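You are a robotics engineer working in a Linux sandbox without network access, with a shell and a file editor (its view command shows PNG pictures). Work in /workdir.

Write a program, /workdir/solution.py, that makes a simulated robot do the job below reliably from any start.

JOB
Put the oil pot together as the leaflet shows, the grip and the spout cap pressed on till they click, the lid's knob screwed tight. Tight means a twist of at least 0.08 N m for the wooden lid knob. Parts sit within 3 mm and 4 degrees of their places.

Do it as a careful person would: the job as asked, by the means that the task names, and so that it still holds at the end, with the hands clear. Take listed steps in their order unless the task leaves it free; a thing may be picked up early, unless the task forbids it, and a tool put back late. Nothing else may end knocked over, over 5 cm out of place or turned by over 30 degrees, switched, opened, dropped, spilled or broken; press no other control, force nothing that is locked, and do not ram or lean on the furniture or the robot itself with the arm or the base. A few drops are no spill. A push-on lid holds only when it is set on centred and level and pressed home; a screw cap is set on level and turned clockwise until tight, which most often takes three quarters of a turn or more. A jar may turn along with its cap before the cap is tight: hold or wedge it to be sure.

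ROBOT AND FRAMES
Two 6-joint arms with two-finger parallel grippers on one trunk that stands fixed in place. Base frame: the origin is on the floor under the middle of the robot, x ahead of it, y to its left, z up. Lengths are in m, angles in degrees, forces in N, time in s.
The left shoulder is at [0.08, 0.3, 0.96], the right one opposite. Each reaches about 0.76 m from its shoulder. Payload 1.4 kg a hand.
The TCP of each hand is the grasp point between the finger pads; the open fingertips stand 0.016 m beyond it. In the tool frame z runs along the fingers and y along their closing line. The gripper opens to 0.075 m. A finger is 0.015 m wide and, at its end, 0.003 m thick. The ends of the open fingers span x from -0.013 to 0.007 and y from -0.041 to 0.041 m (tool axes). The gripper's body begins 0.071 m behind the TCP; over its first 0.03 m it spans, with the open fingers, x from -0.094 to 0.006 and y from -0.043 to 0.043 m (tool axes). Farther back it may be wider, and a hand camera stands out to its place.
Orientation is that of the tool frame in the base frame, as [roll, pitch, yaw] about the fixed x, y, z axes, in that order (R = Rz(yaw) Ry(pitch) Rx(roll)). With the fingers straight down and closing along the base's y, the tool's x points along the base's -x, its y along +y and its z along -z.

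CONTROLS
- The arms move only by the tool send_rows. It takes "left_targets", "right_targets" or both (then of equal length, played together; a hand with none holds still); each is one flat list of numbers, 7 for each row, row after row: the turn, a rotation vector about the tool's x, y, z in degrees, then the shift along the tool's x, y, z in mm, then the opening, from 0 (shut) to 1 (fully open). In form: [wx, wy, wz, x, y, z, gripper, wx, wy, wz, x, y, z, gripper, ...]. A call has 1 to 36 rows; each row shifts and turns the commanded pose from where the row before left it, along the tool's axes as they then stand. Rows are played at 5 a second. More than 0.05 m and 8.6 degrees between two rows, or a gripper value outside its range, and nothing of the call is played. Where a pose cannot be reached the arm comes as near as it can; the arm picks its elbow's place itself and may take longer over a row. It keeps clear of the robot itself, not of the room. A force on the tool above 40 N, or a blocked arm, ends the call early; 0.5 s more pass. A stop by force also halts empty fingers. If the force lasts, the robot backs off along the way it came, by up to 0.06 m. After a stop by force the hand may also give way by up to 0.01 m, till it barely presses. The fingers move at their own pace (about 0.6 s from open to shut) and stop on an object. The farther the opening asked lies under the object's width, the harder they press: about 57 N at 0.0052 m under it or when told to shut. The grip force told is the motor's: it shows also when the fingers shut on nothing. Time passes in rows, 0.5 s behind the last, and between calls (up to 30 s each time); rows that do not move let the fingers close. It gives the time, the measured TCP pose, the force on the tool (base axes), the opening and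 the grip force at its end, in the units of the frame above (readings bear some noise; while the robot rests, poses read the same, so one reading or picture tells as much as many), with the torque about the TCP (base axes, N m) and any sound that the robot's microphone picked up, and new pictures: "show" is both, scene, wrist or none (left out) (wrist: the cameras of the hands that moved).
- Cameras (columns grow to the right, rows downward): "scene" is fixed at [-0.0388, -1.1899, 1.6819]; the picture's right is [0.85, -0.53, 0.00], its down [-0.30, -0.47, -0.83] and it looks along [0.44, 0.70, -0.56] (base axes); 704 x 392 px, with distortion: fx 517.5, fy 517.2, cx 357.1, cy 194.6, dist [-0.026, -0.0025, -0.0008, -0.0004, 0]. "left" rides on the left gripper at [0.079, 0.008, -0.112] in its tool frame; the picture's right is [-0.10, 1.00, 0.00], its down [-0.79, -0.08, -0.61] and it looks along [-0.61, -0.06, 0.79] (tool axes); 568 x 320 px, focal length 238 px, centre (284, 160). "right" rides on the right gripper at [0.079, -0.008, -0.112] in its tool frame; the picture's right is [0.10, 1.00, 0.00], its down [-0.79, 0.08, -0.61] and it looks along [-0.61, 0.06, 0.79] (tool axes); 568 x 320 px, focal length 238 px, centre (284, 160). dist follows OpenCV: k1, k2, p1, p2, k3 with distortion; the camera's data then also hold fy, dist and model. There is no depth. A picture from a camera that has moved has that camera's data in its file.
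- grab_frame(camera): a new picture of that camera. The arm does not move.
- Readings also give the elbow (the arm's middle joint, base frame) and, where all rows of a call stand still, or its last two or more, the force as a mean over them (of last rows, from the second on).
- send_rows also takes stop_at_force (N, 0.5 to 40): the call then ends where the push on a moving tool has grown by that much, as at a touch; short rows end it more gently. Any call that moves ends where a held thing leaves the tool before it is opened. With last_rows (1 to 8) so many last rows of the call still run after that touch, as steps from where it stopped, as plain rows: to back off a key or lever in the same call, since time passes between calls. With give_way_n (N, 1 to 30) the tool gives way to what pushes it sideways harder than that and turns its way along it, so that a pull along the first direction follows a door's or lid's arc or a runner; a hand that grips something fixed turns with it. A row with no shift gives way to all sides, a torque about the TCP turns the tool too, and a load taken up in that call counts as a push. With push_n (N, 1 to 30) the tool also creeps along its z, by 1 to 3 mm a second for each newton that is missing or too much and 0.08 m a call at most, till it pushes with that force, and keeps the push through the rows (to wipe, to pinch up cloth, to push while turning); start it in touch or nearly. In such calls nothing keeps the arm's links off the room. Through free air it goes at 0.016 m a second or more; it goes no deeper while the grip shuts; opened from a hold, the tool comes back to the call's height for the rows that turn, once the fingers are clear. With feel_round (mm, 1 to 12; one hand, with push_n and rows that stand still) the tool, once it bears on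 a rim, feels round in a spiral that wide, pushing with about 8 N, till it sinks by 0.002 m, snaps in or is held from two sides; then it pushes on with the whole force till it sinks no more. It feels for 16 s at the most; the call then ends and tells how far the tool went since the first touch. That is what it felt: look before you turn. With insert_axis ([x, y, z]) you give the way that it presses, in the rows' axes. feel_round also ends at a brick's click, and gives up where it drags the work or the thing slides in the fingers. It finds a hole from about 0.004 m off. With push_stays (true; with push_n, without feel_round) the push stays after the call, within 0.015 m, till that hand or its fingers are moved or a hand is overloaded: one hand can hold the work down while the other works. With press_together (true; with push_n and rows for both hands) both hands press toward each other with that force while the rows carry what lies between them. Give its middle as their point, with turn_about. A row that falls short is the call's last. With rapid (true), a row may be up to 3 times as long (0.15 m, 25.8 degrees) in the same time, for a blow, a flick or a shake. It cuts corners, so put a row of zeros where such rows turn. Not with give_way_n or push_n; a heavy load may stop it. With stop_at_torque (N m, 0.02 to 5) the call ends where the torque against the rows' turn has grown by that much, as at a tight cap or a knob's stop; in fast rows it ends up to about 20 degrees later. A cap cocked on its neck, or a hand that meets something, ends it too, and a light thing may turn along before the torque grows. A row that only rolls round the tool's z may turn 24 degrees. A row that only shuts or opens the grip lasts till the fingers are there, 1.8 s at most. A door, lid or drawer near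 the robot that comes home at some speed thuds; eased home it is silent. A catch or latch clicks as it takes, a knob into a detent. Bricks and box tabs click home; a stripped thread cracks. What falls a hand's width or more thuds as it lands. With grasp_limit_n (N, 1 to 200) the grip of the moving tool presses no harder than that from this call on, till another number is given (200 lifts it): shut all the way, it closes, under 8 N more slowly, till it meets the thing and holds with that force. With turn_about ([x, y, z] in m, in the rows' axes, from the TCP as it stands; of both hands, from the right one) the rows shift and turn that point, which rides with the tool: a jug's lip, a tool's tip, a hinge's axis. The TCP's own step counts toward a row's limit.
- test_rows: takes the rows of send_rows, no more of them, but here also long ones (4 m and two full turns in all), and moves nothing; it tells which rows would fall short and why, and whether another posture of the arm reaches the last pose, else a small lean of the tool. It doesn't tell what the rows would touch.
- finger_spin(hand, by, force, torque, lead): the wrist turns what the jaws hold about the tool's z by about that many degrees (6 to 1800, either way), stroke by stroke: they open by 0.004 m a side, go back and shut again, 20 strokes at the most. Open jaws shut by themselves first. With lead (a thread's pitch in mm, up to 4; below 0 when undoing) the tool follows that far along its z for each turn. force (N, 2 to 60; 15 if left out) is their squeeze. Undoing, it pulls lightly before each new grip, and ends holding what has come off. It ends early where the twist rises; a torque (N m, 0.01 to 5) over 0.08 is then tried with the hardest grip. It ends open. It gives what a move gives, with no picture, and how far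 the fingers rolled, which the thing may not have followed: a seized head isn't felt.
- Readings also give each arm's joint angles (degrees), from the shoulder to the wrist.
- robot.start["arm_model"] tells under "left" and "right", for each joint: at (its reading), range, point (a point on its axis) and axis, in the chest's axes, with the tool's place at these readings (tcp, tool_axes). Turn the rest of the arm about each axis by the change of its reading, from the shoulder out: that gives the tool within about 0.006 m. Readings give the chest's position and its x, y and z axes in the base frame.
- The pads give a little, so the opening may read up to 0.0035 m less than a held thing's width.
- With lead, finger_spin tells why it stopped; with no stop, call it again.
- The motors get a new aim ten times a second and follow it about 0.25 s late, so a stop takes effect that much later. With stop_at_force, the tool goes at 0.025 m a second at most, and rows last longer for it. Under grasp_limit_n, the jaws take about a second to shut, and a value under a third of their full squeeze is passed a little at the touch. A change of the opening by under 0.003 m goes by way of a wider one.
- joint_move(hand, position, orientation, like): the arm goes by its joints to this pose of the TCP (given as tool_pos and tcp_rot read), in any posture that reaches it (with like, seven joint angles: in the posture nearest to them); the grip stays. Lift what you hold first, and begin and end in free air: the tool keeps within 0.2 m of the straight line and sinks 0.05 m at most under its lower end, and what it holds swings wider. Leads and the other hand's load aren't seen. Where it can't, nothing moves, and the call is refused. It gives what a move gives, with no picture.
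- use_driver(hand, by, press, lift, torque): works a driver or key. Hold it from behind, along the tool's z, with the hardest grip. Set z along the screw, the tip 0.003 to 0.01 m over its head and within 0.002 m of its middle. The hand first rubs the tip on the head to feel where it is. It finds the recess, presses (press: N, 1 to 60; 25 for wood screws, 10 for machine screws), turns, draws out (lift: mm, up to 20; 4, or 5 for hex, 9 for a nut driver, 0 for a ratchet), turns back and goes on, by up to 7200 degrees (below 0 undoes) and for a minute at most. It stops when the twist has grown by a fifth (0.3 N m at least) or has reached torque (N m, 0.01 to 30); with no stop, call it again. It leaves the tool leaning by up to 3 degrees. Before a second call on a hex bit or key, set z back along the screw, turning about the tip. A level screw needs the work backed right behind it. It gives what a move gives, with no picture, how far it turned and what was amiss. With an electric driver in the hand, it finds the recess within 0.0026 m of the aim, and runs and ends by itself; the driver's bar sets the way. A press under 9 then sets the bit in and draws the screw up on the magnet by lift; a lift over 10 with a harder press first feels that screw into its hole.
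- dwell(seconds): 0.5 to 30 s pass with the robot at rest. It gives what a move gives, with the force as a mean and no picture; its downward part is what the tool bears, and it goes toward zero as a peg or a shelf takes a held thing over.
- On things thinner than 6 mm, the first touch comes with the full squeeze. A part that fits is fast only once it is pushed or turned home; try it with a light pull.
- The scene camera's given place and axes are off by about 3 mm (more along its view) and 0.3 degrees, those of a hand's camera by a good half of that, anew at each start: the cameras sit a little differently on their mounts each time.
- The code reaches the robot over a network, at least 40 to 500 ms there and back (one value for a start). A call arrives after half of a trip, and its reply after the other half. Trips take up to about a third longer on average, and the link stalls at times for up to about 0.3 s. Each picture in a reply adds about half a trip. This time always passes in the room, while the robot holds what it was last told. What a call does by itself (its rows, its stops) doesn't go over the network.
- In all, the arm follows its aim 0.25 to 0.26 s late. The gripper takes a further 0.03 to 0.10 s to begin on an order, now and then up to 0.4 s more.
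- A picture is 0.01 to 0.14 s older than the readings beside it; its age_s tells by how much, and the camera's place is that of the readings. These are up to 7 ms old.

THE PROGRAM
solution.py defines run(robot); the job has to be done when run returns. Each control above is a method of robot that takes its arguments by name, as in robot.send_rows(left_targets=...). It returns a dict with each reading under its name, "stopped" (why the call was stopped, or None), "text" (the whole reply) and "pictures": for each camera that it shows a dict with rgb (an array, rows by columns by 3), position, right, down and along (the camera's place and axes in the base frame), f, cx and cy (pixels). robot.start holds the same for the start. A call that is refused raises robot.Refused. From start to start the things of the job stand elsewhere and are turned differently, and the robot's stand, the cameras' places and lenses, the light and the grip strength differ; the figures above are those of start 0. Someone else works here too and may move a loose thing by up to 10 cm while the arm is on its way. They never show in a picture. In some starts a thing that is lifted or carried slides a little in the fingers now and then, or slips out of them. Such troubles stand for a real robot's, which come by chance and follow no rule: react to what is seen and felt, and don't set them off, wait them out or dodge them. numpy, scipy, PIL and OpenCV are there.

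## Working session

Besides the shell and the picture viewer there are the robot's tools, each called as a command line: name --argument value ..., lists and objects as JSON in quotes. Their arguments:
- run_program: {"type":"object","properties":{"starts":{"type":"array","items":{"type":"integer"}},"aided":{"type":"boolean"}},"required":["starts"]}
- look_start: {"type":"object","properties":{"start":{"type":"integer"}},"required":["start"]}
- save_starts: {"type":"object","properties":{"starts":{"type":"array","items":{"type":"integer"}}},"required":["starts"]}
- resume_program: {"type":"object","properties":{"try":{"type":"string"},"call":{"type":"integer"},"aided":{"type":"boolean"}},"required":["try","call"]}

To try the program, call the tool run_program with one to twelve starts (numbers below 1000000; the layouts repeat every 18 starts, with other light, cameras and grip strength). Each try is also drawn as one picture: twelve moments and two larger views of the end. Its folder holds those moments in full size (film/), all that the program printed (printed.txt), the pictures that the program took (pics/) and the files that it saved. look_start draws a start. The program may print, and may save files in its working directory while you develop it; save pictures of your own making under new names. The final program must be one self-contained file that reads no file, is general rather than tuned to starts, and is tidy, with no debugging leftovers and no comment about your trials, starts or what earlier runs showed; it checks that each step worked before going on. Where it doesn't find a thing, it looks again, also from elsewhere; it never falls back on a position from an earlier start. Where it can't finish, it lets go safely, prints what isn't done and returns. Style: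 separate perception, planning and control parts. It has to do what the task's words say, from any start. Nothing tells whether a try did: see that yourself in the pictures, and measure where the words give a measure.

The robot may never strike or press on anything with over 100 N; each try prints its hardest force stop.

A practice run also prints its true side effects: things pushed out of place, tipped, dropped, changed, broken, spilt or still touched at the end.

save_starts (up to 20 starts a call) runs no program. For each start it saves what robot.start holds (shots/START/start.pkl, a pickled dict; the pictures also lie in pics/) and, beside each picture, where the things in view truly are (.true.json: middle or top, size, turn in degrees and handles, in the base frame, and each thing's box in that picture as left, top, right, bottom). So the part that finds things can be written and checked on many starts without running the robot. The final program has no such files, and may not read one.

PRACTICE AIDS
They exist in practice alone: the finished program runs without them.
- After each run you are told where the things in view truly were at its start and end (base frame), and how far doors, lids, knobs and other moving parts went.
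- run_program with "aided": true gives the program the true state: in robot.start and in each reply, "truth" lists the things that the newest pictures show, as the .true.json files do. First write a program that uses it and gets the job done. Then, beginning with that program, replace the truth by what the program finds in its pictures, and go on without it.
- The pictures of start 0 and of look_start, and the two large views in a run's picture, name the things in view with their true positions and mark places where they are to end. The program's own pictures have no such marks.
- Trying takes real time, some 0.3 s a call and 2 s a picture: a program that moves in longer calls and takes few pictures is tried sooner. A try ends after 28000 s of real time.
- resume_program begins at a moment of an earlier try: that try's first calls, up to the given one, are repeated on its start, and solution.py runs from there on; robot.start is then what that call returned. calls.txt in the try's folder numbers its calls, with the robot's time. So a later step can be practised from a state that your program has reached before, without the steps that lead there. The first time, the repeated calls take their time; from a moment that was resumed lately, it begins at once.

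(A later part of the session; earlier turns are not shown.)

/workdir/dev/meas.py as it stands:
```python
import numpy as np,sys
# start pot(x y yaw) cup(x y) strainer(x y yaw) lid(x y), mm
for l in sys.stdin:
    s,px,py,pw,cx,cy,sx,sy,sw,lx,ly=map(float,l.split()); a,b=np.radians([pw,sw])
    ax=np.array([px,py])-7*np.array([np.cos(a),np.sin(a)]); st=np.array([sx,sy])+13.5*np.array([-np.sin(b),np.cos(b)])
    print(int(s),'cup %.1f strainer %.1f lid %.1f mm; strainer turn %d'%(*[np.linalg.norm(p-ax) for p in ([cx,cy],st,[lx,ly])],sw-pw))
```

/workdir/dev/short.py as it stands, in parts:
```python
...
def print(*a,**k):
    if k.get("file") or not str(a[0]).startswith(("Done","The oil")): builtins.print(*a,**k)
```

run_program --starts '[262,263,264,265,266,267,268,269,270,271,272,273]'

```text
start 262: the program ran to its end; ended at 1167 s after 543 calls; force stops 0; side effects: none; picture: runs/046_start262/film.png
truly, at the start (base frame, m): oil pot middle [0.578, -0.061, 0.838], turned 100.0 degrees; filter cup middle [0.541, 0.193, 0.827], turned -174.0 degrees; charcoal cartridge middle [0.437, -0.463, 0.806], turned 19.0 degrees; mesh strainer middle [0.562, -0.397, 0.8], turned 16.0 degrees; oil pot lid middle [0.52, 0.361, 0.804], turned 75.0 degrees; wooden lid knob middle [0.421, -0.215, 0.801], turned 102.0 degrees; wooden grip middle [0.543, -0.241, 0.821], turned -11.0 degrees; spout cap middle [0.391, -0.065, 0.791], turned 90.0 degrees
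truly, at the end (base frame, m): oil pot middle [0.579, -0.061, 0.838], turned 100.0 degrees; filter cup middle [0.581, -0.067, 0.871], turned 158.0 degrees; mesh strainer middle [0.593, -0.065, 0.9], turned 100.0 degrees; oil pot lid middle [0.579, -0.068, 0.924], turned -8.0 degrees; wooden lid knob middle [0.579, -0.068, 0.945], turned 104.0 degrees; wooden grip middle [0.563, 0.028, 0.843], turned -33.0 degrees; spout cap middle [0.594, -0.15, 0.879], turned 4.0 degrees
truly, parts that move: right knob of the stove turns from 0 (shut) to 160 (open) degrees: 0 at the start, 0 to 0 on the way, 0 at the end; top drawer slides from 0 (shut) to 475 (open) mm: 0 at the start, 0 to 0 on the way, 0 at the end; dry goods cupboard door turns from 0 (shut) to 108 (open) degrees: 0 at the start, 0 to 0 on the way, 0 at the end; second drawer slides from 0 (shut) to 475 (open) mm: 0 at the start, 0 to 0 on the way, 0 at the end; third drawer slides from 0 (shut) to 475 (open) mm: 0 at the start, 0 to 0 on the way, 0 at the end
Done: find the parts.
Setback: the grip does not go on.
Done: put the grip on.
Done: put the cap on.
Done: put the cup on.
Done: put the cartridge on.
Done: put the strainer on.
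Done: put the lid on.
Done: put the knob on.
Done: screw the knob tight.
Done: set the strainer and the lid straight.
The oil pot is put together.

start 263: the program ran to its end; ended at 998 s after 519 calls; force stops 0; side effects: none; picture: runs/046_start263/film.png
truly, at the start (base frame, m): oil pot middle [0.55, -0.007, 0.838], turned -90.0 degrees; filter cup middle [0.559, 0.195, 0.827], turned -90.0 degrees; charcoal cartridge middle [0.429, -0.212, 0.809], turned 175.0 degrees; mesh strainer middle [0.549, -0.205, 0.8], turned -90.0 degrees; oil pot lid middle [0.465, 0.392, 0.805], turned -68.0 degrees; wooden lid knob middle [0.568, -0.422, 0.795], turned 153.0 degrees; wooden grip middle [0.436, 0.057, 0.821], turned 72.0 degrees; spout cap middle [0.396, -0.002, 0.789], turned -60.0 degrees; chilli middle [0.695, -0.3, 0.813], turned -96.0 degrees; green prep board middle [0.52, 0.0, 0.784], turned -90.0 degrees; chilli middle [0.735, -0.3, 0.812], turned -82.0 degrees; wooden board middle [0.8, -0.295, 0.791], turned 0.0 degrees; dry goods cupboard door middle [0.419, -0.246, 0.448], turned to 0.0 degrees (shut 0.0, open 108.0)
truly, at the end (base frame, m): oil pot middle [0.551, -0.007, 0.838], turned -90.0 degrees; filter cup middle [0.551, 0.001, 0.871], turned -122.0 degrees; mesh strainer middle [0.537, 0.0, 0.9], turned -90.0 degrees; oil pot lid middle [0.551, 0.001, 0.924], turned -128.0 degrees; wooden lid knob middle [0.551, 0.001, 0.945], turned -113.0 degrees; wooden grip middle [0.551, -0.097, 0.843], turned 43.0 degrees; spout cap middle [0.551, 0.084, 0.879], turned -36.0 degrees
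truly, parts that move: dry goods cupboard door turns from 0 (shut) to 108 (open) degrees: 0 at the start, 0 to 0 on the way, 0 at the end; right knob of the stove turns from 0 (shut) to 160 (open) degrees: 0 at the start, 0 to 0 on the way, 0 at the end; top drawer slides from 0 (shut) to 475 (open) mm: 0 at the start, 0 to 0 on the way, 0 at the end; second drawer slides from 0 (shut) to 475 (open) mm: 0 at the start, 0 to 0 on the way, 0 at the end; third drawer slides from 0 (shut) to 475 (open) mm: 0 at the start, 0 to 0 on the way, 0 at the end; right pan cupboard door turns from 0 (shut) to 108 (open) degrees: 0 at the start, 0 to 0 on the way, 0 at the end
Done: find the parts.
Done: put the grip on.
Done: put the cap on.
Done: put the cup on.
Done: put the cartridge on.
Done: put the strainer on.
Done: put the lid on.
Done: put the knob on.
Done: screw the knob tight.
Done: set the strainer and the lid straight.
The oil pot is put together.

start 264: the program ran to its end; ended at 1056 s after 537 calls; force stops 0; side effects: none; picture: runs/046_start264/film.png
truly, at the start (base frame, m): oil pot middle [0.5, -0.107, 0.838], turned -90.0 degrees; filter cup middle [0.51, 0.095, 0.827], turned -90.0 degrees; charcoal cartridge middle [0.526, -0.468, 0.809], turned 108.0 degrees; mesh strainer middle [0.481, -0.321, 0.8], turned 19.0 degrees; oil pot lid middle [0.39, 0.267, 0.805], turned 63.0 degrees; wooden lid knob middle [0.393, -0.485, 0.801], turned -4.0 degrees; wooden grip middle [0.411, 0.158, 0.821], turned 51.0 degrees; spout cap middle [0.414, 0.097, 0.797], turned -32.0 degrees; right knob of the stove middle [0.625, 0.5, 0.832], turned to 0.0 degrees (shut 0.0, open 160.0)
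truly, at the end (base frame, m): oil pot middle [0.501, -0.107, 0.838], turned -90.0 degrees; filter cup middle [0.5, -0.099, 0.871], turned -112.0 degrees; mesh strainer middle [0.488, -0.1, 0.9], turned -90.0 degrees; oil pot lid middle [0.501, -0.1, 0.924], turned 23.0 degrees; wooden lid knob middle [0.501, -0.1, 0.945], turned 46.0 degrees; wooden grip middle [0.5, -0.197, 0.843], turned 14.0 degrees; spout cap middle [0.501, -0.016, 0.879], turned -69.0 degrees; right knob of the stove middle [0.625, 0.5, 0.832], turned to 0.0 degrees (shut 0.0, open 160.0); green prep board middle [0.47, -0.1, 0.784], turned -90.0 degrees; chilli middle [0.645, -0.4, 0.813], turned -96.0 degrees; chilli middle [0.685, -0.4, 0.812], turned -82.0 degrees
truly, parts that move: right knob of the stove turns from 0 (shut) to 160 (open) degrees: 0 at the start, 0 to 0 on the way, 0 at the end; top drawer slides from 0 (shut) to 475 (open) mm: 0 at the start, 0 to 0 on the way, 0 at the end; second drawer slides from 0 (shut) to 475 (open) mm: 0 at the start, 0 to 0 on the way, 0 at the end; third drawer slides from 0 (shut) to 475 (open) mm: 0 at the start, 0 to 0 on the way, 0 at the end; dry goods cupboard door turns from 0 (shut) to 108 (open) degrees: 0 at the start, 0 to 0 on the way, 0 at the end; right pan cupboard door turns from 0 (shut) to 108 (open) degrees: 0 at the start, 0 to 0 on the way, 0 at the end
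Done: find the parts.
Done: put the grip on.
Done: put the cap on.
Done: put the cup on.
Done: put the cartridge on.
Done: put the strainer on.
Done: put the lid on.
Done: put the knob on.
Done: screw the knob tight.
Done: set the strainer and the lid straight.
The oil pot is put together.

start 265: the program ran to its end; ended at 1035 s after 540 calls; force stops 0; side effects: none; picture: runs/046_start265/film.png
truly, at the start (base frame, m): oil pot middle [0.55, -0.057, 0.838], turned -90.0 degrees; filter cup middle [0.548, 0.149, 0.827], turned 86.0 degrees; charcoal cartridge middle [0.56, -0.409, 0.809], turned -81.0 degrees; mesh strainer middle [0.547, -0.255, 0.8], turned -90.0 degrees; oil pot lid middle [0.442, 0.338, 0.805], turned 79.0 degrees; wooden lid knob middle [0.445, -0.271, 0.801], turned -107.0 degrees; wooden grip middle [0.442, -0.026, 0.821], turned -27.0 degrees; spout cap middle [0.447, 0.036, 0.797], turned -74.0 degrees
truly, at the end (base frame, m): oil pot middle [0.549, -0.056, 0.838], turned -92.0 degrees; filter cup middle [0.549, -0.048, 0.871], turned 81.0 degrees; mesh strainer middle [0.536, -0.049, 0.9], turned -91.0 degrees; oil pot lid middle [0.55, -0.049, 0.924], turned 11.0 degrees; wooden lid knob middle [0.55, -0.049, 0.945], turned -95.0 degrees; wooden grip middle [0.546, -0.146, 0.843], turned -12.0 degrees; spout cap middle [0.551, 0.035, 0.879], turned -104.0 degrees; right knob of the stove middle [0.675, 0.55, 0.832], turned to 0.0 degrees (shut 0.0, open 160.0)
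truly, parts that move: right knob of the stove turns from 0 (shut) to 160 (open) degrees: 0 at the start, 0 to 0 on the way, 0 at the end; top drawer slides from 0 (shut) to 475 (open) mm: 0 at the start, 0 to 0 on the way, 0 at the end; second drawer slides from 0 (shut) to 475 (open) mm: 0 at the start, 0 to 0 on the way, 0 at the end; third drawer slides from 0 (shut) to 475 (open) mm: 0 at the start, 0 to 0 on the way, 0 at the end; dry goods cupboard door turns from 0 (shut) to 108 (open) degrees: 0 at the start, 0 to 0 on the way, 0 at the end; right pan cupboard door turns from 0 (shut) to 108 (open) degrees: 0 at the start, 0 to 0 on the way, 0 at the end
Done: find the parts.
Done: put the grip on.
Done: put the cap on.
Setback: stopped in row 9 (right hand): the held thing left the tool; the commanded pose is now the measured one.
Done: put the cup on.
Done: put the cartridge on.
Done: put the strainer on.
Done: put the lid on.
Done: put the knob on.
Done: screw the knob tight.
Done: set the strainer and the lid straight.
The oil pot is put together.

start 266: the program ran to its end; ended at 976 s after 522 calls; force stops 0; side effects: none; picture: runs/046_start266/film.png
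truly, at the start (base frame, m): oil pot middle [0.503, 0.005, 0.838], turned -90.0 degrees; filter cup middle [0.512, 0.207, 0.827], turned -90.0 degrees; charcoal cartridge middle [0.395, -0.04, 0.809], turned 4.0 degrees; mesh strainer middle [0.498, -0.189, 0.8], turned 5.0 degrees; oil pot lid middle [0.471, 0.386, 0.805], turned 158.0 degrees; wooden lid knob middle [0.379, -0.19, 0.801], turned -168.0 degrees; wooden grip middle [0.422, 0.175, 0.821], turned -172.0 degrees; spout cap middle [0.398, -0.259, 0.797], turned 171.0 degrees; chilli middle [0.645, -0.3, 0.813], turned -96.0 degrees; chilli middle [0.685, -0.3, 0.812], turned -82.0 degrees; green prep board middle [0.473, 0.012, 0.784], turned -90.0 degrees; garlic bulb middle [0.75, -0.25, 0.828], turned -90.0 degrees; wooden board middle [0.75, -0.295, 0.791], turned 0.0 degrees; oil pot leaflet middle [0.715, -0.005, 0.9], turned -90.0 degrees; dry goods cupboard door middle [0.369, -0.246, 0.448], turned to 0.0 degrees (shut 0.0, open 108.0); white bowl with a dark rim middle [0.68, 0.25, 0.81], turned -90.0 degrees
truly, at the end (base frame, m): oil pot middle [0.5, 0.006, 0.838], turned -93.0 degrees; filter cup middle [0.502, 0.013, 0.871], turned -130.0 degrees; mesh strainer middle [0.487, 0.014, 0.9], turned -93.0 degrees; oil pot lid middle [0.501, 0.013, 0.924], turned 104.0 degrees; wooden lid knob middle [0.501, 0.013, 0.945], turned -168.0 degrees; wooden grip middle [0.495, -0.084, 0.843], turned 160.0 degrees; chilli middle [0.645, -0.3, 0.813], turned -96.0 degrees; right knob of the stove middle [0.625, 0.6, 0.832], turned to 0.0 degrees (shut 0.0, open 160.0); chilli middle [0.685, -0.3, 0.812], turned -82.0 degrees
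truly, parts that move: dry goods cupboard door turns from 0 (shut) to 108 (open) degrees: 0 at the start, 0 to 0 on the way, 0 at the end; right knob of the stove turns from 0 (shut) to 160 (open) degrees: 0 at the start, 0 to 0 on the way, 0 at the end; top drawer slides from 0 (shut) to 475 (open) mm: 0 at the start, 0 to 0 on the way, 0 at the end; second drawer slides from 0 (shut) to 475 (open) mm: 0 at the start, 0 to 0 on the way, 0 at the end; third drawer slides from 0 (shut) to 475 (open) mm: 0 at the start, 0 to 0 on the way, 0 at the end
Done: find the parts.
Done: put the grip on.
Done: put the cap on.
Done: put the cup on.
Done: put the cartridge on.
Setback: neither hand can get at the strainer.
Done: put the strainer on.
Done: put the lid on.
Done: put the knob on.
Done: screw the knob tight.
Done: set the strainer and the lid straight.
The oil pot is put together.

start 267: the program ran to its end; ended at 1102 s after 535 calls; force stops 0; side effects: none; picture: runs/046_start267/film.png
truly, at the start (base frame, m): oil pot middle [0.493, -0.058, 0.838], turned -89.0 degrees; filter cup middle [0.499, 0.144, 0.827], turned -89.0 degrees; charcoal cartridge middle [0.467, -0.436, 0.809], turned -127.0 degrees; mesh strainer middle [0.518, -0.295, 0.8], turned -170.0 degrees; oil pot lid middle [0.484, 0.298, 0.805], turned -103.0 degrees; wooden lid knob middle [0.388, -0.248, 0.801], turned 149.0 degrees; wooden grip middle [0.357, 0.237, 0.821], turned -56.0 degrees; spout cap middle [0.377, -0.062, 0.797], turned -48.0 degrees; chilli middle [0.645, -0.35, 0.813], turned -96.0 degrees; green prep board middle [0.463, -0.052, 0.784], turned -89.0 degrees; chilli middle [0.685, -0.35, 0.812], turned -82.0 degrees; white bowl with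 a dark rim middle [0.68, 0.2, 0.81], turned -90.0 degrees; top drawer middle [0.571, 0.132, 0.672], slid to 0.0 (shut 0.0, open 0.475); right knob of the stove middle [0.625, 0.55, 0.832], turned to 0.0 degrees (shut 0.0, open 160.0); garlic bulb middle [0.75, -0.3, 0.828], turned -90.0 degrees; wooden board middle [0.75, -0.345, 0.791], turned 0.0 degrees
truly, at the end (base frame, m): oil pot middle [0.495, -0.058, 0.838], turned -89.0 degrees; filter cup middle [0.495, -0.049, 0.871], turned -125.0 degrees; mesh strainer middle [0.482, -0.05, 0.9], turned -90.0 degrees; oil pot lid middle [0.495, -0.051, 0.924], turned 178.0 degrees; wooden lid knob middle [0.495, -0.051, 0.945], turned 131.0 degrees; wooden grip middle [0.497, -0.148, 0.843], turned -97.0 degrees; spout cap middle [0.493, 0.033, 0.879], turned 0.0 degrees; chilli middle [0.645, -0.35, 0.813], turned -96.0 degrees; right knob of the stove middle [0.625, 0.55, 0.832], turned to 0.0 degrees (shut 0.0, open 160.0); green prep board middle [0.463, -0.052, 0.784], turned -89.0 degrees; chilli middle [0.685, -0.35, 0.812], turned -82.0 degrees
truly, parts that move: top drawer slides from 0 (shut) to 475 (open) mm: 0 at the start, 0 to 0 on the way, 0 at the end; right knob of the stove turns from 0 (shut) to 160 (open) degrees: 0 at the start, 0 to 0 on the way, 0 at the end; second drawer slides from 0 (shut) to 475 (open) mm: 0 at the start, 0 to 0 on the way, 0 at the end; dry goods cupboard door turns from 0 (shut) to 108 (open) degrees: 0 at the start, 0 to 0 on the way, 0 at the end; third drawer slides from 0 (shut) to 475 (open) mm: 0 at the start, 0 to 0 on the way, 0 at the end
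Done: find the parts.
Done: put the grip on.
Done: put the cap on.
Done: put the cup on.
Setback: stopped in row 10 (right hand): the held thing left the tool; the commanded pose is now the measured one.
Done: put the cartridge on.
Done: put the strainer on.
Done: put the lid on.
Done: put the knob on.
Done: screw the knob tight.
Done: set the strainer and the lid straight.
The oil pot is put together.

start 268: the program ran to its end; ended at 1011 s after 518 calls; force stops 0; side effects: none; picture: runs/046_start268/film.png
truly, at the start (base frame, m): oil pot middle [0.541, 0.034, 0.838], turned -85.0 degrees; filter cup middle [0.397, 0.166, 0.827], turned -4.0 degrees; charcoal cartridge middle [0.368, -0.319, 0.809], turned 173.0 degrees; mesh strainer middle [0.498, -0.217, 0.8], turned -90.0 degrees; oil pot lid middle [0.427, 0.322, 0.805], turned -90.0 degrees; wooden lid knob middle [0.374, -0.24, 0.801], turned 79.0 degrees; wooden grip middle [0.522, 0.326, 0.821], turned 48.0 degrees; spout cap middle [0.374, -0.031, 0.797], turned 176.0 degrees; chilli middle [0.645, -0.3, 0.813], turned -96.0 degrees; chilli middle [0.685, -0.3, 0.812], turned -82.0 degrees; green prep board middle [0.47, -0.013, 0.784], turned -90.0 degrees; wooden board middle [0.75, -0.295, 0.791], turned 0.0 degrees; oil pot leaflet middle [0.715, -0.005, 0.9], turned -90.0 degrees; dry goods cupboard door middle [0.369, -0.246, 0.448], turned to 0.0 degrees (shut 0.0, open 108.0); ginger root middle [0.84, -0.295, 0.816], turned -70.0 degrees
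truly, at the end (base frame, m): oil pot middle [0.542, 0.033, 0.838], turned -85.0 degrees; filter cup middle [0.542, 0.042, 0.871], turned 2.0 degrees; mesh strainer middle [0.528, 0.039, 0.9], turned -85.0 degrees; oil pot lid middle [0.54, 0.039, 0.924], turned -135.0 degrees; wooden lid knob middle [0.54, 0.039, 0.945], turned 93.0 degrees; wooden grip middle [0.549, -0.056, 0.843], turned 46.0 degrees; chilli middle [0.645, -0.3, 0.813], turned -96.0 degrees; right knob of the stove middle [0.625, 0.6, 0.832], turned to 0.0 degrees (shut 0.0, open 160.0); chilli middle [0.685, -0.3, 0.812], turned -82.0 degrees
truly, parts that move: dry goods cupboard door turns from 0 (shut) to 108 (open) degrees: 0 at the start, 0 to 0 on the way, 0 at the end; right knob of the stove turns from 0 (shut) to 160 (open) degrees: 0 at the start, 0 to 0 on the way, 0 at the end; top drawer slides from 0 (shut) to 475 (open) mm: 0 at the start, 0 to 0 on the way, 0 at the end; second drawer slides from 0 (shut) to 475 (open) mm: 0 at the start, 0 to 0 on the way, 0 at the end
Done: find the parts.
Done: put the grip on.
Done: put the cap on.
Done: put the cup on.
Setback: stopped in row 23 (right hand): the held thing left the tool; the commanded pose is now the measured one.
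Done: put the cartridge on.
Done: put the strainer on.
Done: put the lid on.
Done: put the knob on.
Done: screw the knob tight.
Done: set the strainer and the lid straight.
The oil pot is put together.

start 269: the program ran to its end; ended at 1032 s after 482 calls; force stops 0; side effects: none; picture: runs/046_start269/film.png
truly, at the start (base frame, m): oil pot middle [0.432, -0.102, 0.838], turned -3.0 degrees; filter cup middle [0.51, 0.095, 0.827], turned -90.0 degrees; charcoal cartridge middle [0.545, -0.515, 0.806], turned 34.0 degrees; mesh strainer middle [0.516, -0.276, 0.8], turned 16.0 degrees; oil pot lid middle [0.538, 0.252, 0.805], turned 173.0 degrees; wooden lid knob middle [0.395, -0.478, 0.801], turned 8.0 degrees; wooden grip middle [0.365, -0.255, 0.821], turned 113.0 degrees; spout cap middle [0.406, 0.085, 0.797], turned 121.0 degrees; green prep board middle [0.47, -0.1, 0.784], turned -90.0 degrees
truly, at the end (base frame, m): oil pot middle [0.433, -0.102, 0.838], turned -3.0 degrees; filter cup middle [0.423, -0.102, 0.871], turned -128.0 degrees; mesh strainer middle [0.424, -0.114, 0.9], turned -2.0 degrees; oil pot lid middle [0.426, -0.102, 0.924], turned 98.0 degrees; wooden lid knob middle [0.426, -0.102, 0.945], turned 23.0 degrees; wooden grip middle [0.522, -0.106, 0.843], turned 100.0 degrees; spout cap middle [0.342, -0.098, 0.879], turned 63.0 degrees; right knob of the stove middle [0.625, 0.5, 0.832], turned to 0.0 degrees (shut 0.0, open 160.0); green prep board middle [0.47, -0.1, 0.784], turned -90.0 degrees; chilli middle [0.645, -0.4, 0.813], turned -96.0 degrees; chilli middle [0.685, -0.4, 0.812], turned -82.0 degrees
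truly, parts that move: right knob of the stove turns from 0 (shut) to 160 (open) degrees: 0 at the start, 0 to 0 on the way, 0 at the end; top drawer slides from 0 (shut) to 475 (open) mm: 0 at the start, 0 to 0 on the way, 0 at the end; dry goods cupboard door turns from 0 (shut) to 108 (open) degrees: 0 at the start, 0 to 0 on the way, 0 at the end; second drawer slides from 0 (shut) to 475 (open) mm: 0 at the start, 0 to 0 on the way, 0 at the end; third drawer slides from 0 (shut) to 475 (open) mm: 0 at the start, 0 to 0 on the way, 0 at the end
Done: find the parts.
Done: put the grip on.
Done: put the cap on.
Done: put the cup on.
Done: put the cartridge on.
Done: put the strainer on.
Done: put the lid on.
Done: put the knob on.
Done: screw the knob tight.
Done: set the strainer and the lid straight.
The oil pot is put together.

start 270: the program ran to its end; ended at 959 s after 529 calls; force stops 0; side effects: none; picture: runs/046_start270/film.png
truly, at the start (base frame, m): oil pot middle [0.517, -0.17, 0.838], turned 104.0 degrees; filter cup middle [0.51, 0.045, 0.827], turned -90.0 degrees; charcoal cartridge middle [0.54, -0.544, 0.809], turned 61.0 degrees; mesh strainer middle [0.497, -0.355, 0.8], turned -90.0 degrees; oil pot lid middle [0.407, 0.222, 0.805], turned -147.0 degrees; wooden lid knob middle [0.444, -0.521, 0.801], turned 87.0 degrees; wooden grip middle [0.391, -0.14, 0.821], turned 32.0 degrees; spout cap middle [0.375, -0.345, 0.797], turned -115.0 degrees; green prep board middle [0.47, -0.15, 0.784], turned -90.0 degrees; right knob of the stove middle [0.625, 0.45, 0.832], turned to 0.0 degrees (shut 0.0, open 160.0)
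truly, at the end (base frame, m): oil pot middle [0.517, -0.171, 0.838], turned 104.0 degrees; filter cup middle [0.52, -0.178, 0.871], turned -91.0 degrees; mesh strainer middle [0.531, -0.175, 0.9], turned 103.0 degrees; oil pot lid middle [0.518, -0.177, 0.924], turned 130.0 degrees; wooden lid knob middle [0.518, -0.177, 0.945], turned 105.0 degrees; wooden grip middle [0.495, -0.084, 0.843], turned 10.0 degrees; spout cap middle [0.539, -0.259, 0.879], turned -102.0 degrees; green prep board middle [0.47, -0.15, 0.784], turned -90.0 degrees; right knob of the stove middle [0.625, 0.45, 0.832], turned to 0.0 degrees (shut 0.0, open 160.0); chilli middle [0.645, -0.45, 0.813], turned -96.0 degrees; chilli middle [0.685, -0.45, 0.812], turned -82.0 degrees
truly, parts that move: right knob of the stove turns from 0 (shut) to 160 (open) degrees: 0 at the start, 0 to 0 on the way, 0 at the end; top drawer slides from 0 (shut) to 475 (open) mm: 0 at the start, 0 to 0 on the way, 0 at the end; second drawer slides from 0 (shut) to 475 (open) mm: 0 at the start, 0 to 0 on the way, 0 at the end; dry goods cupboard door turns from 0 (shut) to 108 (open) degrees: 0 at the start, 0 to 0 on the way, 0 at the end; third drawer slides from 0 (shut) to 475 (open) mm: 0 at the start, 0 to 0 on the way, 0 at the end
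Done: find the parts.
Done: put the grip on.
Done: put the cap on.
Done: put the cup on.
Done: put the cartridge on.
Done: put the strainer on.
Done: put the lid on.
Done: put the knob on.
Done: screw the knob tight.
Done: set the strainer and the lid straight.
The oil pot is put together.

start 271: the program ran to its end; ended at 940 s after 499 calls; force stops 0; side effects: none; picture: runs/046_start271/film.png
truly, at the start (base frame, m): oil pot middle [0.496, 0.007, 0.838], turned -91.0 degrees; filter cup middle [0.508, 0.208, 0.827], turned -91.0 degrees; charcoal cartridge middle [0.411, -0.347, 0.809], turned -106.0 degrees; mesh strainer middle [0.49, -0.191, 0.8], turned -91.0 degrees; oil pot lid middle [0.408, 0.4, 0.805], turned -101.0 degrees; wooden lid knob middle [0.378, -0.249, 0.801], turned 36.0 degrees; wooden grip middle [0.362, 0.077, 0.821], turned 93.0 degrees; spout cap middle [0.393, 0.019, 0.797], turned -51.0 degrees; chilli middle [0.645, -0.3, 0.813], turned -96.0 degrees; chilli middle [0.685, -0.3, 0.812], turned -82.0 degrees; green prep board middle [0.466, 0.014, 0.784], turned -91.0 degrees; garlic bulb middle [0.75, -0.25, 0.828], turned -90.0 degrees; wooden board middle [0.75, -0.295, 0.791], turned 0.0 degrees; oil pot leaflet middle [0.715, -0.005, 0.9], turned -90.0 degrees; dry goods cupboard door middle [0.369, -0.246, 0.448], turned to 0.0 degrees (shut 0.0, open 108.0); ginger root middle [0.84, -0.295, 0.816], turned -70.0 degrees
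truly, at the end (base frame, m): oil pot middle [0.496, 0.006, 0.838], turned -91.0 degrees; filter cup middle [0.497, 0.012, 0.871], turned -113.0 degrees; mesh strainer middle [0.483, 0.013, 0.9], turned -91.0 degrees; oil pot lid middle [0.496, 0.013, 0.924], turned -155.0 degrees; wooden lid knob middle [0.496, 0.013, 0.945], turned 49.0 degrees; wooden grip middle [0.494, -0.084, 0.843], turned 63.0 degrees; spout cap middle [0.497, 0.097, 0.879], turned -75.0 degrees; chilli middle [0.645, -0.3, 0.813], turned -96.0 degrees; right knob of the stove middle [0.625, 0.6, 0.832], turned to 0.0 degrees (shut 0.0, open 160.0); chilli middle [0.685, -0.3, 0.812], turned -82.0 degrees
truly, parts that move: dry goods cupboard door turns from 0 (shut) to 108 (open) degrees: 0 at the start, 0 to 0 on the way, 0 at the end; right knob of the stove turns from 0 (shut) to 160 (open) degrees: 0 at the start, 0 to 0 on the way, 0 at the end; top drawer slides from 0 (shut) to 475 (open) mm: 0 at the start, 0 to 0 on the way, 0 at the end; second drawer slides from 0 (shut) to 475 (open) mm: 0 at the start, 0 to 0 on the way, 0 at the end; third drawer slides from 0 (shut) to 475 (open) mm: 0 at the start, 0 to 0 on the way, 0 at the end; right pan cupboard door turns from 0 (shut) to 108 (open) degrees: 0 at the start, 0 to 0 on the way, 0 at the end
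Done: find the parts.
Done: put the grip on.
Done: put the cap on.
Done: put the cup on.
Done: put the cartridge on.
Done: put the strainer on.
Done: put the lid on.
Done: put the knob on.
Done: screw the knob tight.
Done: set the strainer and the lid straight.
The oil pot is put together.

start 272: the program ran to its end; ended at 945 s after 502 calls; force stops 0; side effects: none; picture: runs/046_start272/film.png
truly, at the start (base frame, m): oil pot middle [0.434, -0.001, 0.838], turned -19.0 degrees; filter cup middle [0.46, 0.195, 0.827], turned -90.0 degrees; charcoal cartridge middle [0.447, -0.331, 0.809], turned -90.0 degrees; mesh strainer middle [0.447, -0.205, 0.8], turned -90.0 degrees; oil pot lid middle [0.367, 0.41, 0.804], turned 23.0 degrees; wooden lid knob middle [0.33, -0.391, 0.801], turned 49.0 degrees; wooden grip middle [0.479, 0.332, 0.821], turned -121.0 degrees; spout cap middle [0.322, 0.182, 0.797], turned -132.0 degrees; chilli middle [0.595, -0.3, 0.813], turned -96.0 degrees; chilli middle [0.635, -0.3, 0.812], turned -82.0 degrees; garlic bulb middle [0.7, -0.25, 0.828], turned -90.0 degrees; wooden board middle [0.7, -0.295, 0.791], turned 0.0 degrees; green prep board middle [0.42, 0.0, 0.784], turned -90.0 degrees; oil pot leaflet middle [0.665, -0.005, 0.9], turned -90.0 degrees; ginger root middle [0.79, -0.295, 0.816], turned -70.0 degrees; dry goods cupboard door middle [0.319, -0.246, 0.448], turned to 0.0 degrees (shut 0.0, open 108.0)
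truly, at the end (base frame, m): oil pot middle [0.434, -0.002, 0.838], turned -20.0 degrees; filter cup middle [0.427, 0.001, 0.871], turned -107.0 degrees; mesh strainer middle [0.423, -0.011, 0.9], turned -17.0 degrees; oil pot lid middle [0.428, 0.002, 0.924], turned -87.0 degrees; wooden lid knob middle [0.428, 0.002, 0.945], turned 102.0 degrees; wooden grip middle [0.519, -0.032, 0.843], turned -135.0 degrees; spout cap middle [0.348, 0.029, 0.879], turned -145.0 degrees; chilli middle [0.595, -0.3, 0.813], turned -96.0 degrees; right knob of the stove middle [0.575, 0.6, 0.832], turned to 0.0 degrees (shut 0.0, open 160.0); chilli middle [0.635, -0.3, 0.812], turned -82.0 degrees; white bowl with a dark rim middle [0.63, 0.25, 0.81], turned -90.0 degrees
truly, parts that move: dry goods cupboard door turns from 0 (shut) to 108 (open) degrees: 0 at the start, 0 to 0 on the way, 0 at the end; right knob of the stove turns from 0 (shut) to 160 (open) degrees: 0 at the start, 0 to 0 on the way, 0 at the end; top drawer slides from 0 (shut) to 475 (open) mm: 0 at the start, 0 to 0 on the way, 0 at the end; second drawer slides from 0 (shut) to 475 (open) mm: 0 at the start, 0 to 0 on the way, 0 at the end; third drawer slides from 0 (shut) to 475 (open) mm: 0 at the start, 0 to 0 on the way, 0 at the end
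Done: find the parts.
Done: put the grip on.
Done: put the cap on.
Done: put the cup on.
Done: put the cartridge on.
Done: put the strainer on.
Done: put the lid on.
Done: put the knob on.
Done: screw the knob tight.
Done: set the strainer and the lid straight.
The oil pot is put together.

start 273: the program ran to its end; ended at 960 s after 534 calls; force stops 0; side effects: none; picture: runs/046_start273/film.png
truly, at the start (base frame, m): oil pot middle [0.516, 0.001, 0.838], turned 71.0 degrees; filter cup middle [0.539, 0.194, 0.827], turned 89.0 degrees; charcoal cartridge middle [0.373, -0.244, 0.809], turned -168.0 degrees; mesh strainer middle [0.498, -0.33, 0.8], turned 78.0 degrees; oil pot lid middle [0.409, 0.35, 0.805], turned -73.0 degrees; wooden lid knob middle [0.371, -0.17, 0.801], turned 95.0 degrees; wooden grip middle [0.367, -0.032, 0.821], turned 52.0 degrees; spout cap middle [0.399, 0.017, 0.797], turned 111.0 degrees; chilli middle [0.645, -0.3, 0.813], turned -96.0 degrees; chilli middle [0.685, -0.3, 0.812], turned -82.0 degrees; white bowl with a dark rim middle [0.68, 0.25, 0.81], turned -90.0 degrees; top drawer middle [0.571, 0.182, 0.672], slid to 0.0 (shut 0.0, open 0.475); green prep board middle [0.47, 0.0, 0.784], turned -90.0 degrees; garlic bulb middle [0.75, -0.25, 0.828], turned -90.0 degrees; wooden board middle [0.75, -0.295, 0.791], turned 0.0 degrees; right knob of the stove middle [0.625, 0.6, 0.832], turned to 0.0 degrees (shut 0.0, open 160.0)
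truly, at the end (base frame, m): oil pot middle [0.517, 0.001, 0.838], turned 71.0 degrees; filter cup middle [0.515, -0.005, 0.871], turned 61.0 degrees; mesh strainer middle [0.527, -0.011, 0.9], turned 70.0 degrees; oil pot lid middle [0.514, -0.006, 0.924], turned -133.0 degrees; wooden lid knob middle [0.514, -0.006, 0.945], turned 100.0 degrees; wooden grip middle [0.546, 0.086, 0.843], turned 46.0 degrees; spout cap middle [0.488, -0.085, 0.879], turned 68.0 degrees; chilli middle [0.645, -0.3, 0.813], turned -96.0 degrees; right knob of the stove middle [0.625, 0.6, 0.832], turned to 0.0 degrees (shut 0.0, open 160.0)
truly, parts that move: top drawer slides from 0 (shut) to 475 (open) mm: 0 at the start, 0 to 0 on the way, 0 at the end; right knob of the stove turns from 0 (shut) to 160 (open) degrees: 0 at the start, 0 to 0 on the way, 0 at the end; second drawer slides from 0 (shut) to 475 (open) mm: 0 at the start, 0 to 0 on the way, 0 at the end; dry goods cupboard door turns from 0 (shut) to 108 (open) degrees: 0 at the start, 0 to 0 on the way, 0 at the end
Done: find the parts.
Setback: the grip does not go on.
Done: put the grip on.
Done: put the cap on.
Done: put the cup on.
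Done: put the cartridge on.
Done: put the strainer on.
Done: put the lid on.
Done: put the knob on.
Done: screw the knob tight.
Done: set the strainer and the lid straight.
The oil pot is put together.
```

```bash
cd /workdir && python dev/meas.py <<'E'
262 579 -61 100 581 -67 593 -65 100 579 -68
263 551 -7 -90 551 1 537 0 -90 551 1
264 501 -107 -90 500 -99 488 -100 -90 501 -100
265 549 -56 -92 549 -48 536 -49 -91 550 -49
266 500 6 -93 502 13 487 14 -93 501 13
267 495 -58 -89 495 -49 482 -50 -90 495 -51
268 542 33 -85 542 42 528 39 -85 540 39
269 433 -102 -3 423 -102 424 -114 -2 426 -102
270 517 -171 104 520 -178 531 -175 103 518 -177
271 496 6 -91 497 12 483 13 -91 496 13
272 434 -2 -20 427 1 423 -11 -17 428 2
273 517 1 71 515 -5 527 -11 70 514 -6
E
ls runs/046_start268/film
```

```text
262 cup 1.2 strainer 0.7 lid 1.2 mm; strainer turn 0
263 cup 1.0 strainer 0.5 lid 1.0 mm; strainer turn 0
264 cup 1.4 strainer 0.5 lid 0.0 mm; strainer turn 0
265 cup 1.0 strainer 0.3 lid 0.8 mm; strainer turn 1
266 cup 1.6 strainer 0.3 lid 0.6 mm; strainer turn 0
267 cup 2.0 strainer 1.2 lid 0.1 mm; strainer turn -1
268 cup 2.1 strainer 0.2 lid 1.7 mm; strainer turn 0
269 cup 3.0 strainer 1.9 lid 0.4 mm; strainer turn 1
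270 cup 1.3 strainer 0.9 lid 1.1 mm; strainer turn -1
271 cup 1.3 strainer 0.4 lid 0.1 mm; strainer turn 0
272 cup 0.7 strainer 1.6 lid 1.7 mm; strainer turn 3
273 cup 0.7 strainer 0.9 lid 0.8 mm; strainer turn -1
00_0s.png
01_38s.png
02_86s.png
03_128s.png
04_192s.png
05_241s.png
06_338s.png
07_422s.png
08_587s.png
09_818s.png
10_912s.png
11_1011s.png
```

View /workdir/runs/046_start268/film.png

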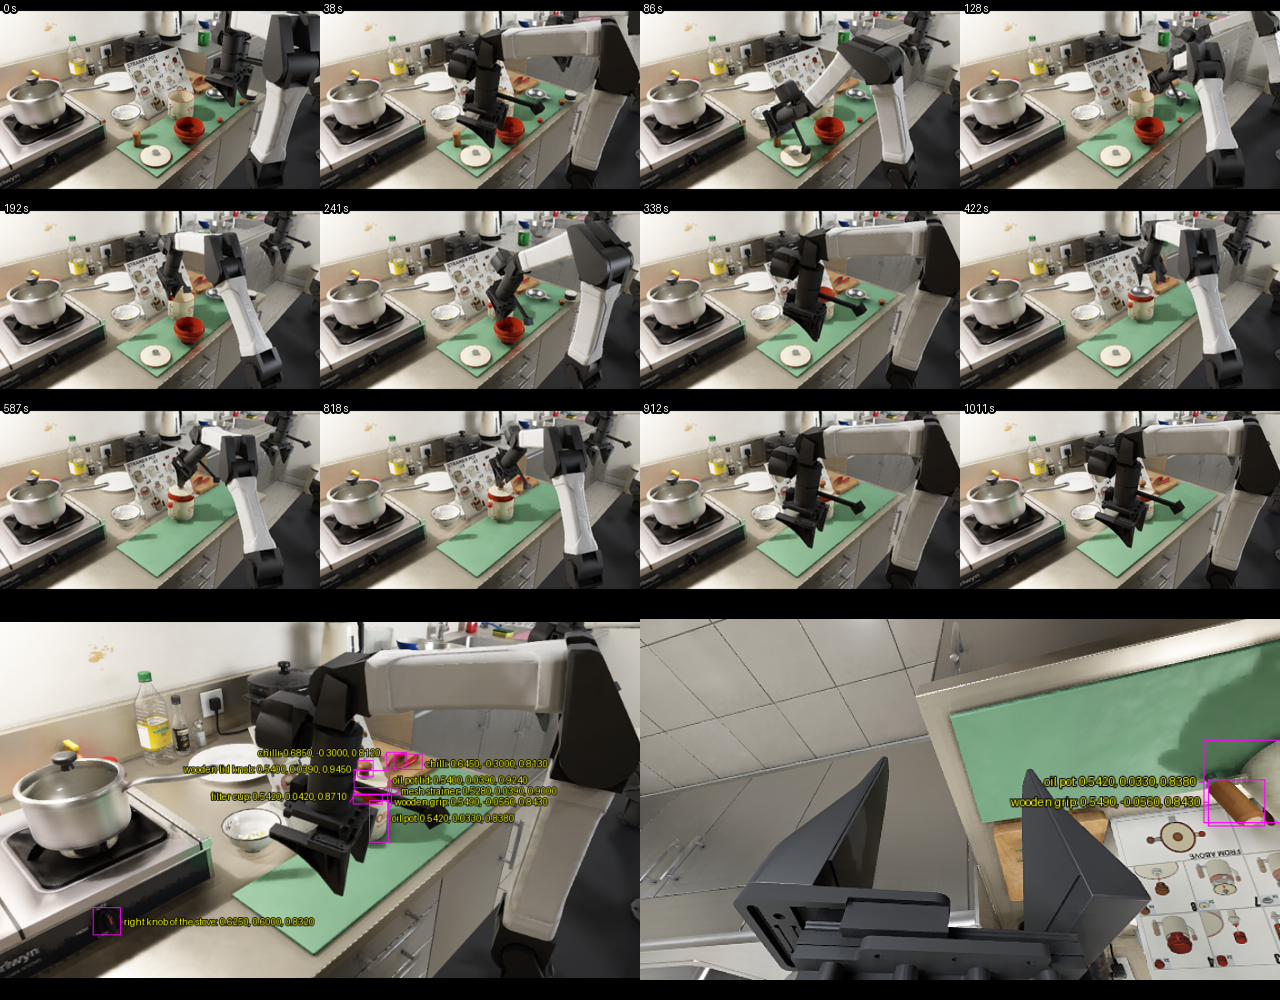

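```bash
cd /workdir && export OMP_NUM_THREADS=1 && cat dev/meas.py; cat > dev/cupoff.py <<'E'
import re,glob,numpy as np
allv=[];fin=[]
for f in sorted(glob.glob('runs/0*_start*/trace.txt')):
    v=[[float(x) for x in m.split()][:2] for m in re.findall(r'before .* cup TRUE\[([^\]]*)\]',open(f).read())]
    if len(v)>3:
        r=np.hypot(*np.array(v).T); allv+=list(r); fin.append((round(r[-4:].mean(),1),round(r[0],1),round(r.max(),1),f[5:-10]))
print(len(allv),np.histogram(allv,np.arange(0,4.1,.25))[0])
print(len(fin),[tuple(map(str,x)) for x in sorted(fin)[-14:]])
E
python dev/cupoff.py; ls runs/046_start269/pics | tail -24 | tr '\n' ' '; sed -n '/def misfit/,$p' src/e_scene.py | head -40
```

```text
import numpy as np,sys
# start pot(x y yaw) cup(x y) strainer(x y yaw) lid(x y), mm
for l in sys.stdin:
    s,px,py,pw,cx,cy,sx,sy,sw,lx,ly=map(float,l.split()); a,b=np.radians([pw,sw])
    ax=np.array([px,py])-7*np.array([np.cos(a),np.sin(a)]); st=np.array([sx,sy])+13.5*np.array([-np.sin(b),np.cos(b)])
    print(int(s),'cup %.1f strainer %.1f lid %.1f mm; strainer turn %d'%(*[np.linalg.norm(p-ax) for p in ([cx,cy],st,[lx,ly])],sw-pw))
1078 [ 89  44  54  63 302 209  59  37 184  26  10   0   1   0   0   0]
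78 [('1.8', '2.0', '2.2', '027_start101'), ('1.9', '1.0', '1.9', '018_start3'), ('1.9', '1.0', '2.4', '025_start209'), ('2.0', '1.0', '2.0', '033_start4'), ('2.1', '1.0', '2.1', '033_start125'), ('2.1', '1.4', '2.6', '017_start11'), ('2.1', '2.4', '2.4', '027_start136'), ('2.2', '1.0', '2.5', '018_start14'), ('2.2', '1.7', '2.5', '027_start142'), ('2.2', '2.2', '2.2', '030_start166'), ('2.3', '0.9', '2.3', '032_start238'), ('2.3', '1.0', '2.6', '022_start6'), ('2.3', '1.4', '2.6', '044_start250'), ('2.4', '1.6', '2.4', '018_start17')]
479_right.json 479_right.png 481_right.json 481_right.png 494_right.json 494_right.png 496_right.json 496_right.png 498_right.json 498_right.png 501_left.json 501_left.png 505_right.json 505_right.png 507_right.json 507_right.png 526_right.json 526_right.png 528_right.json 528_right.png 530_right.json 530_right.png 534_left.json 534_left.png     def misfit(self, name):
        """The shift and turn (pot's axes) by which the part is off its place."""
        return pose_to_step(inverse(self.pose("pot") @ frame(foot_on_pot(name))) @ self.pose(name))

    def offset(self, name):
        """How far the strainer is turned, or the lid or its seat shifted, as a share of what the job allows."""
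        if name == "strainer":
            return abs(self.misfit(name)[5]) / ALLOWED_TURN
        return max(length(self.misfit(part)[:2]) for part in (name, self.carrier[name])) / ALLOWED_SHIFT


def is_plain(score, rival, ratio, lead):
    return score > max(ratio * rival, rival + lead)
```

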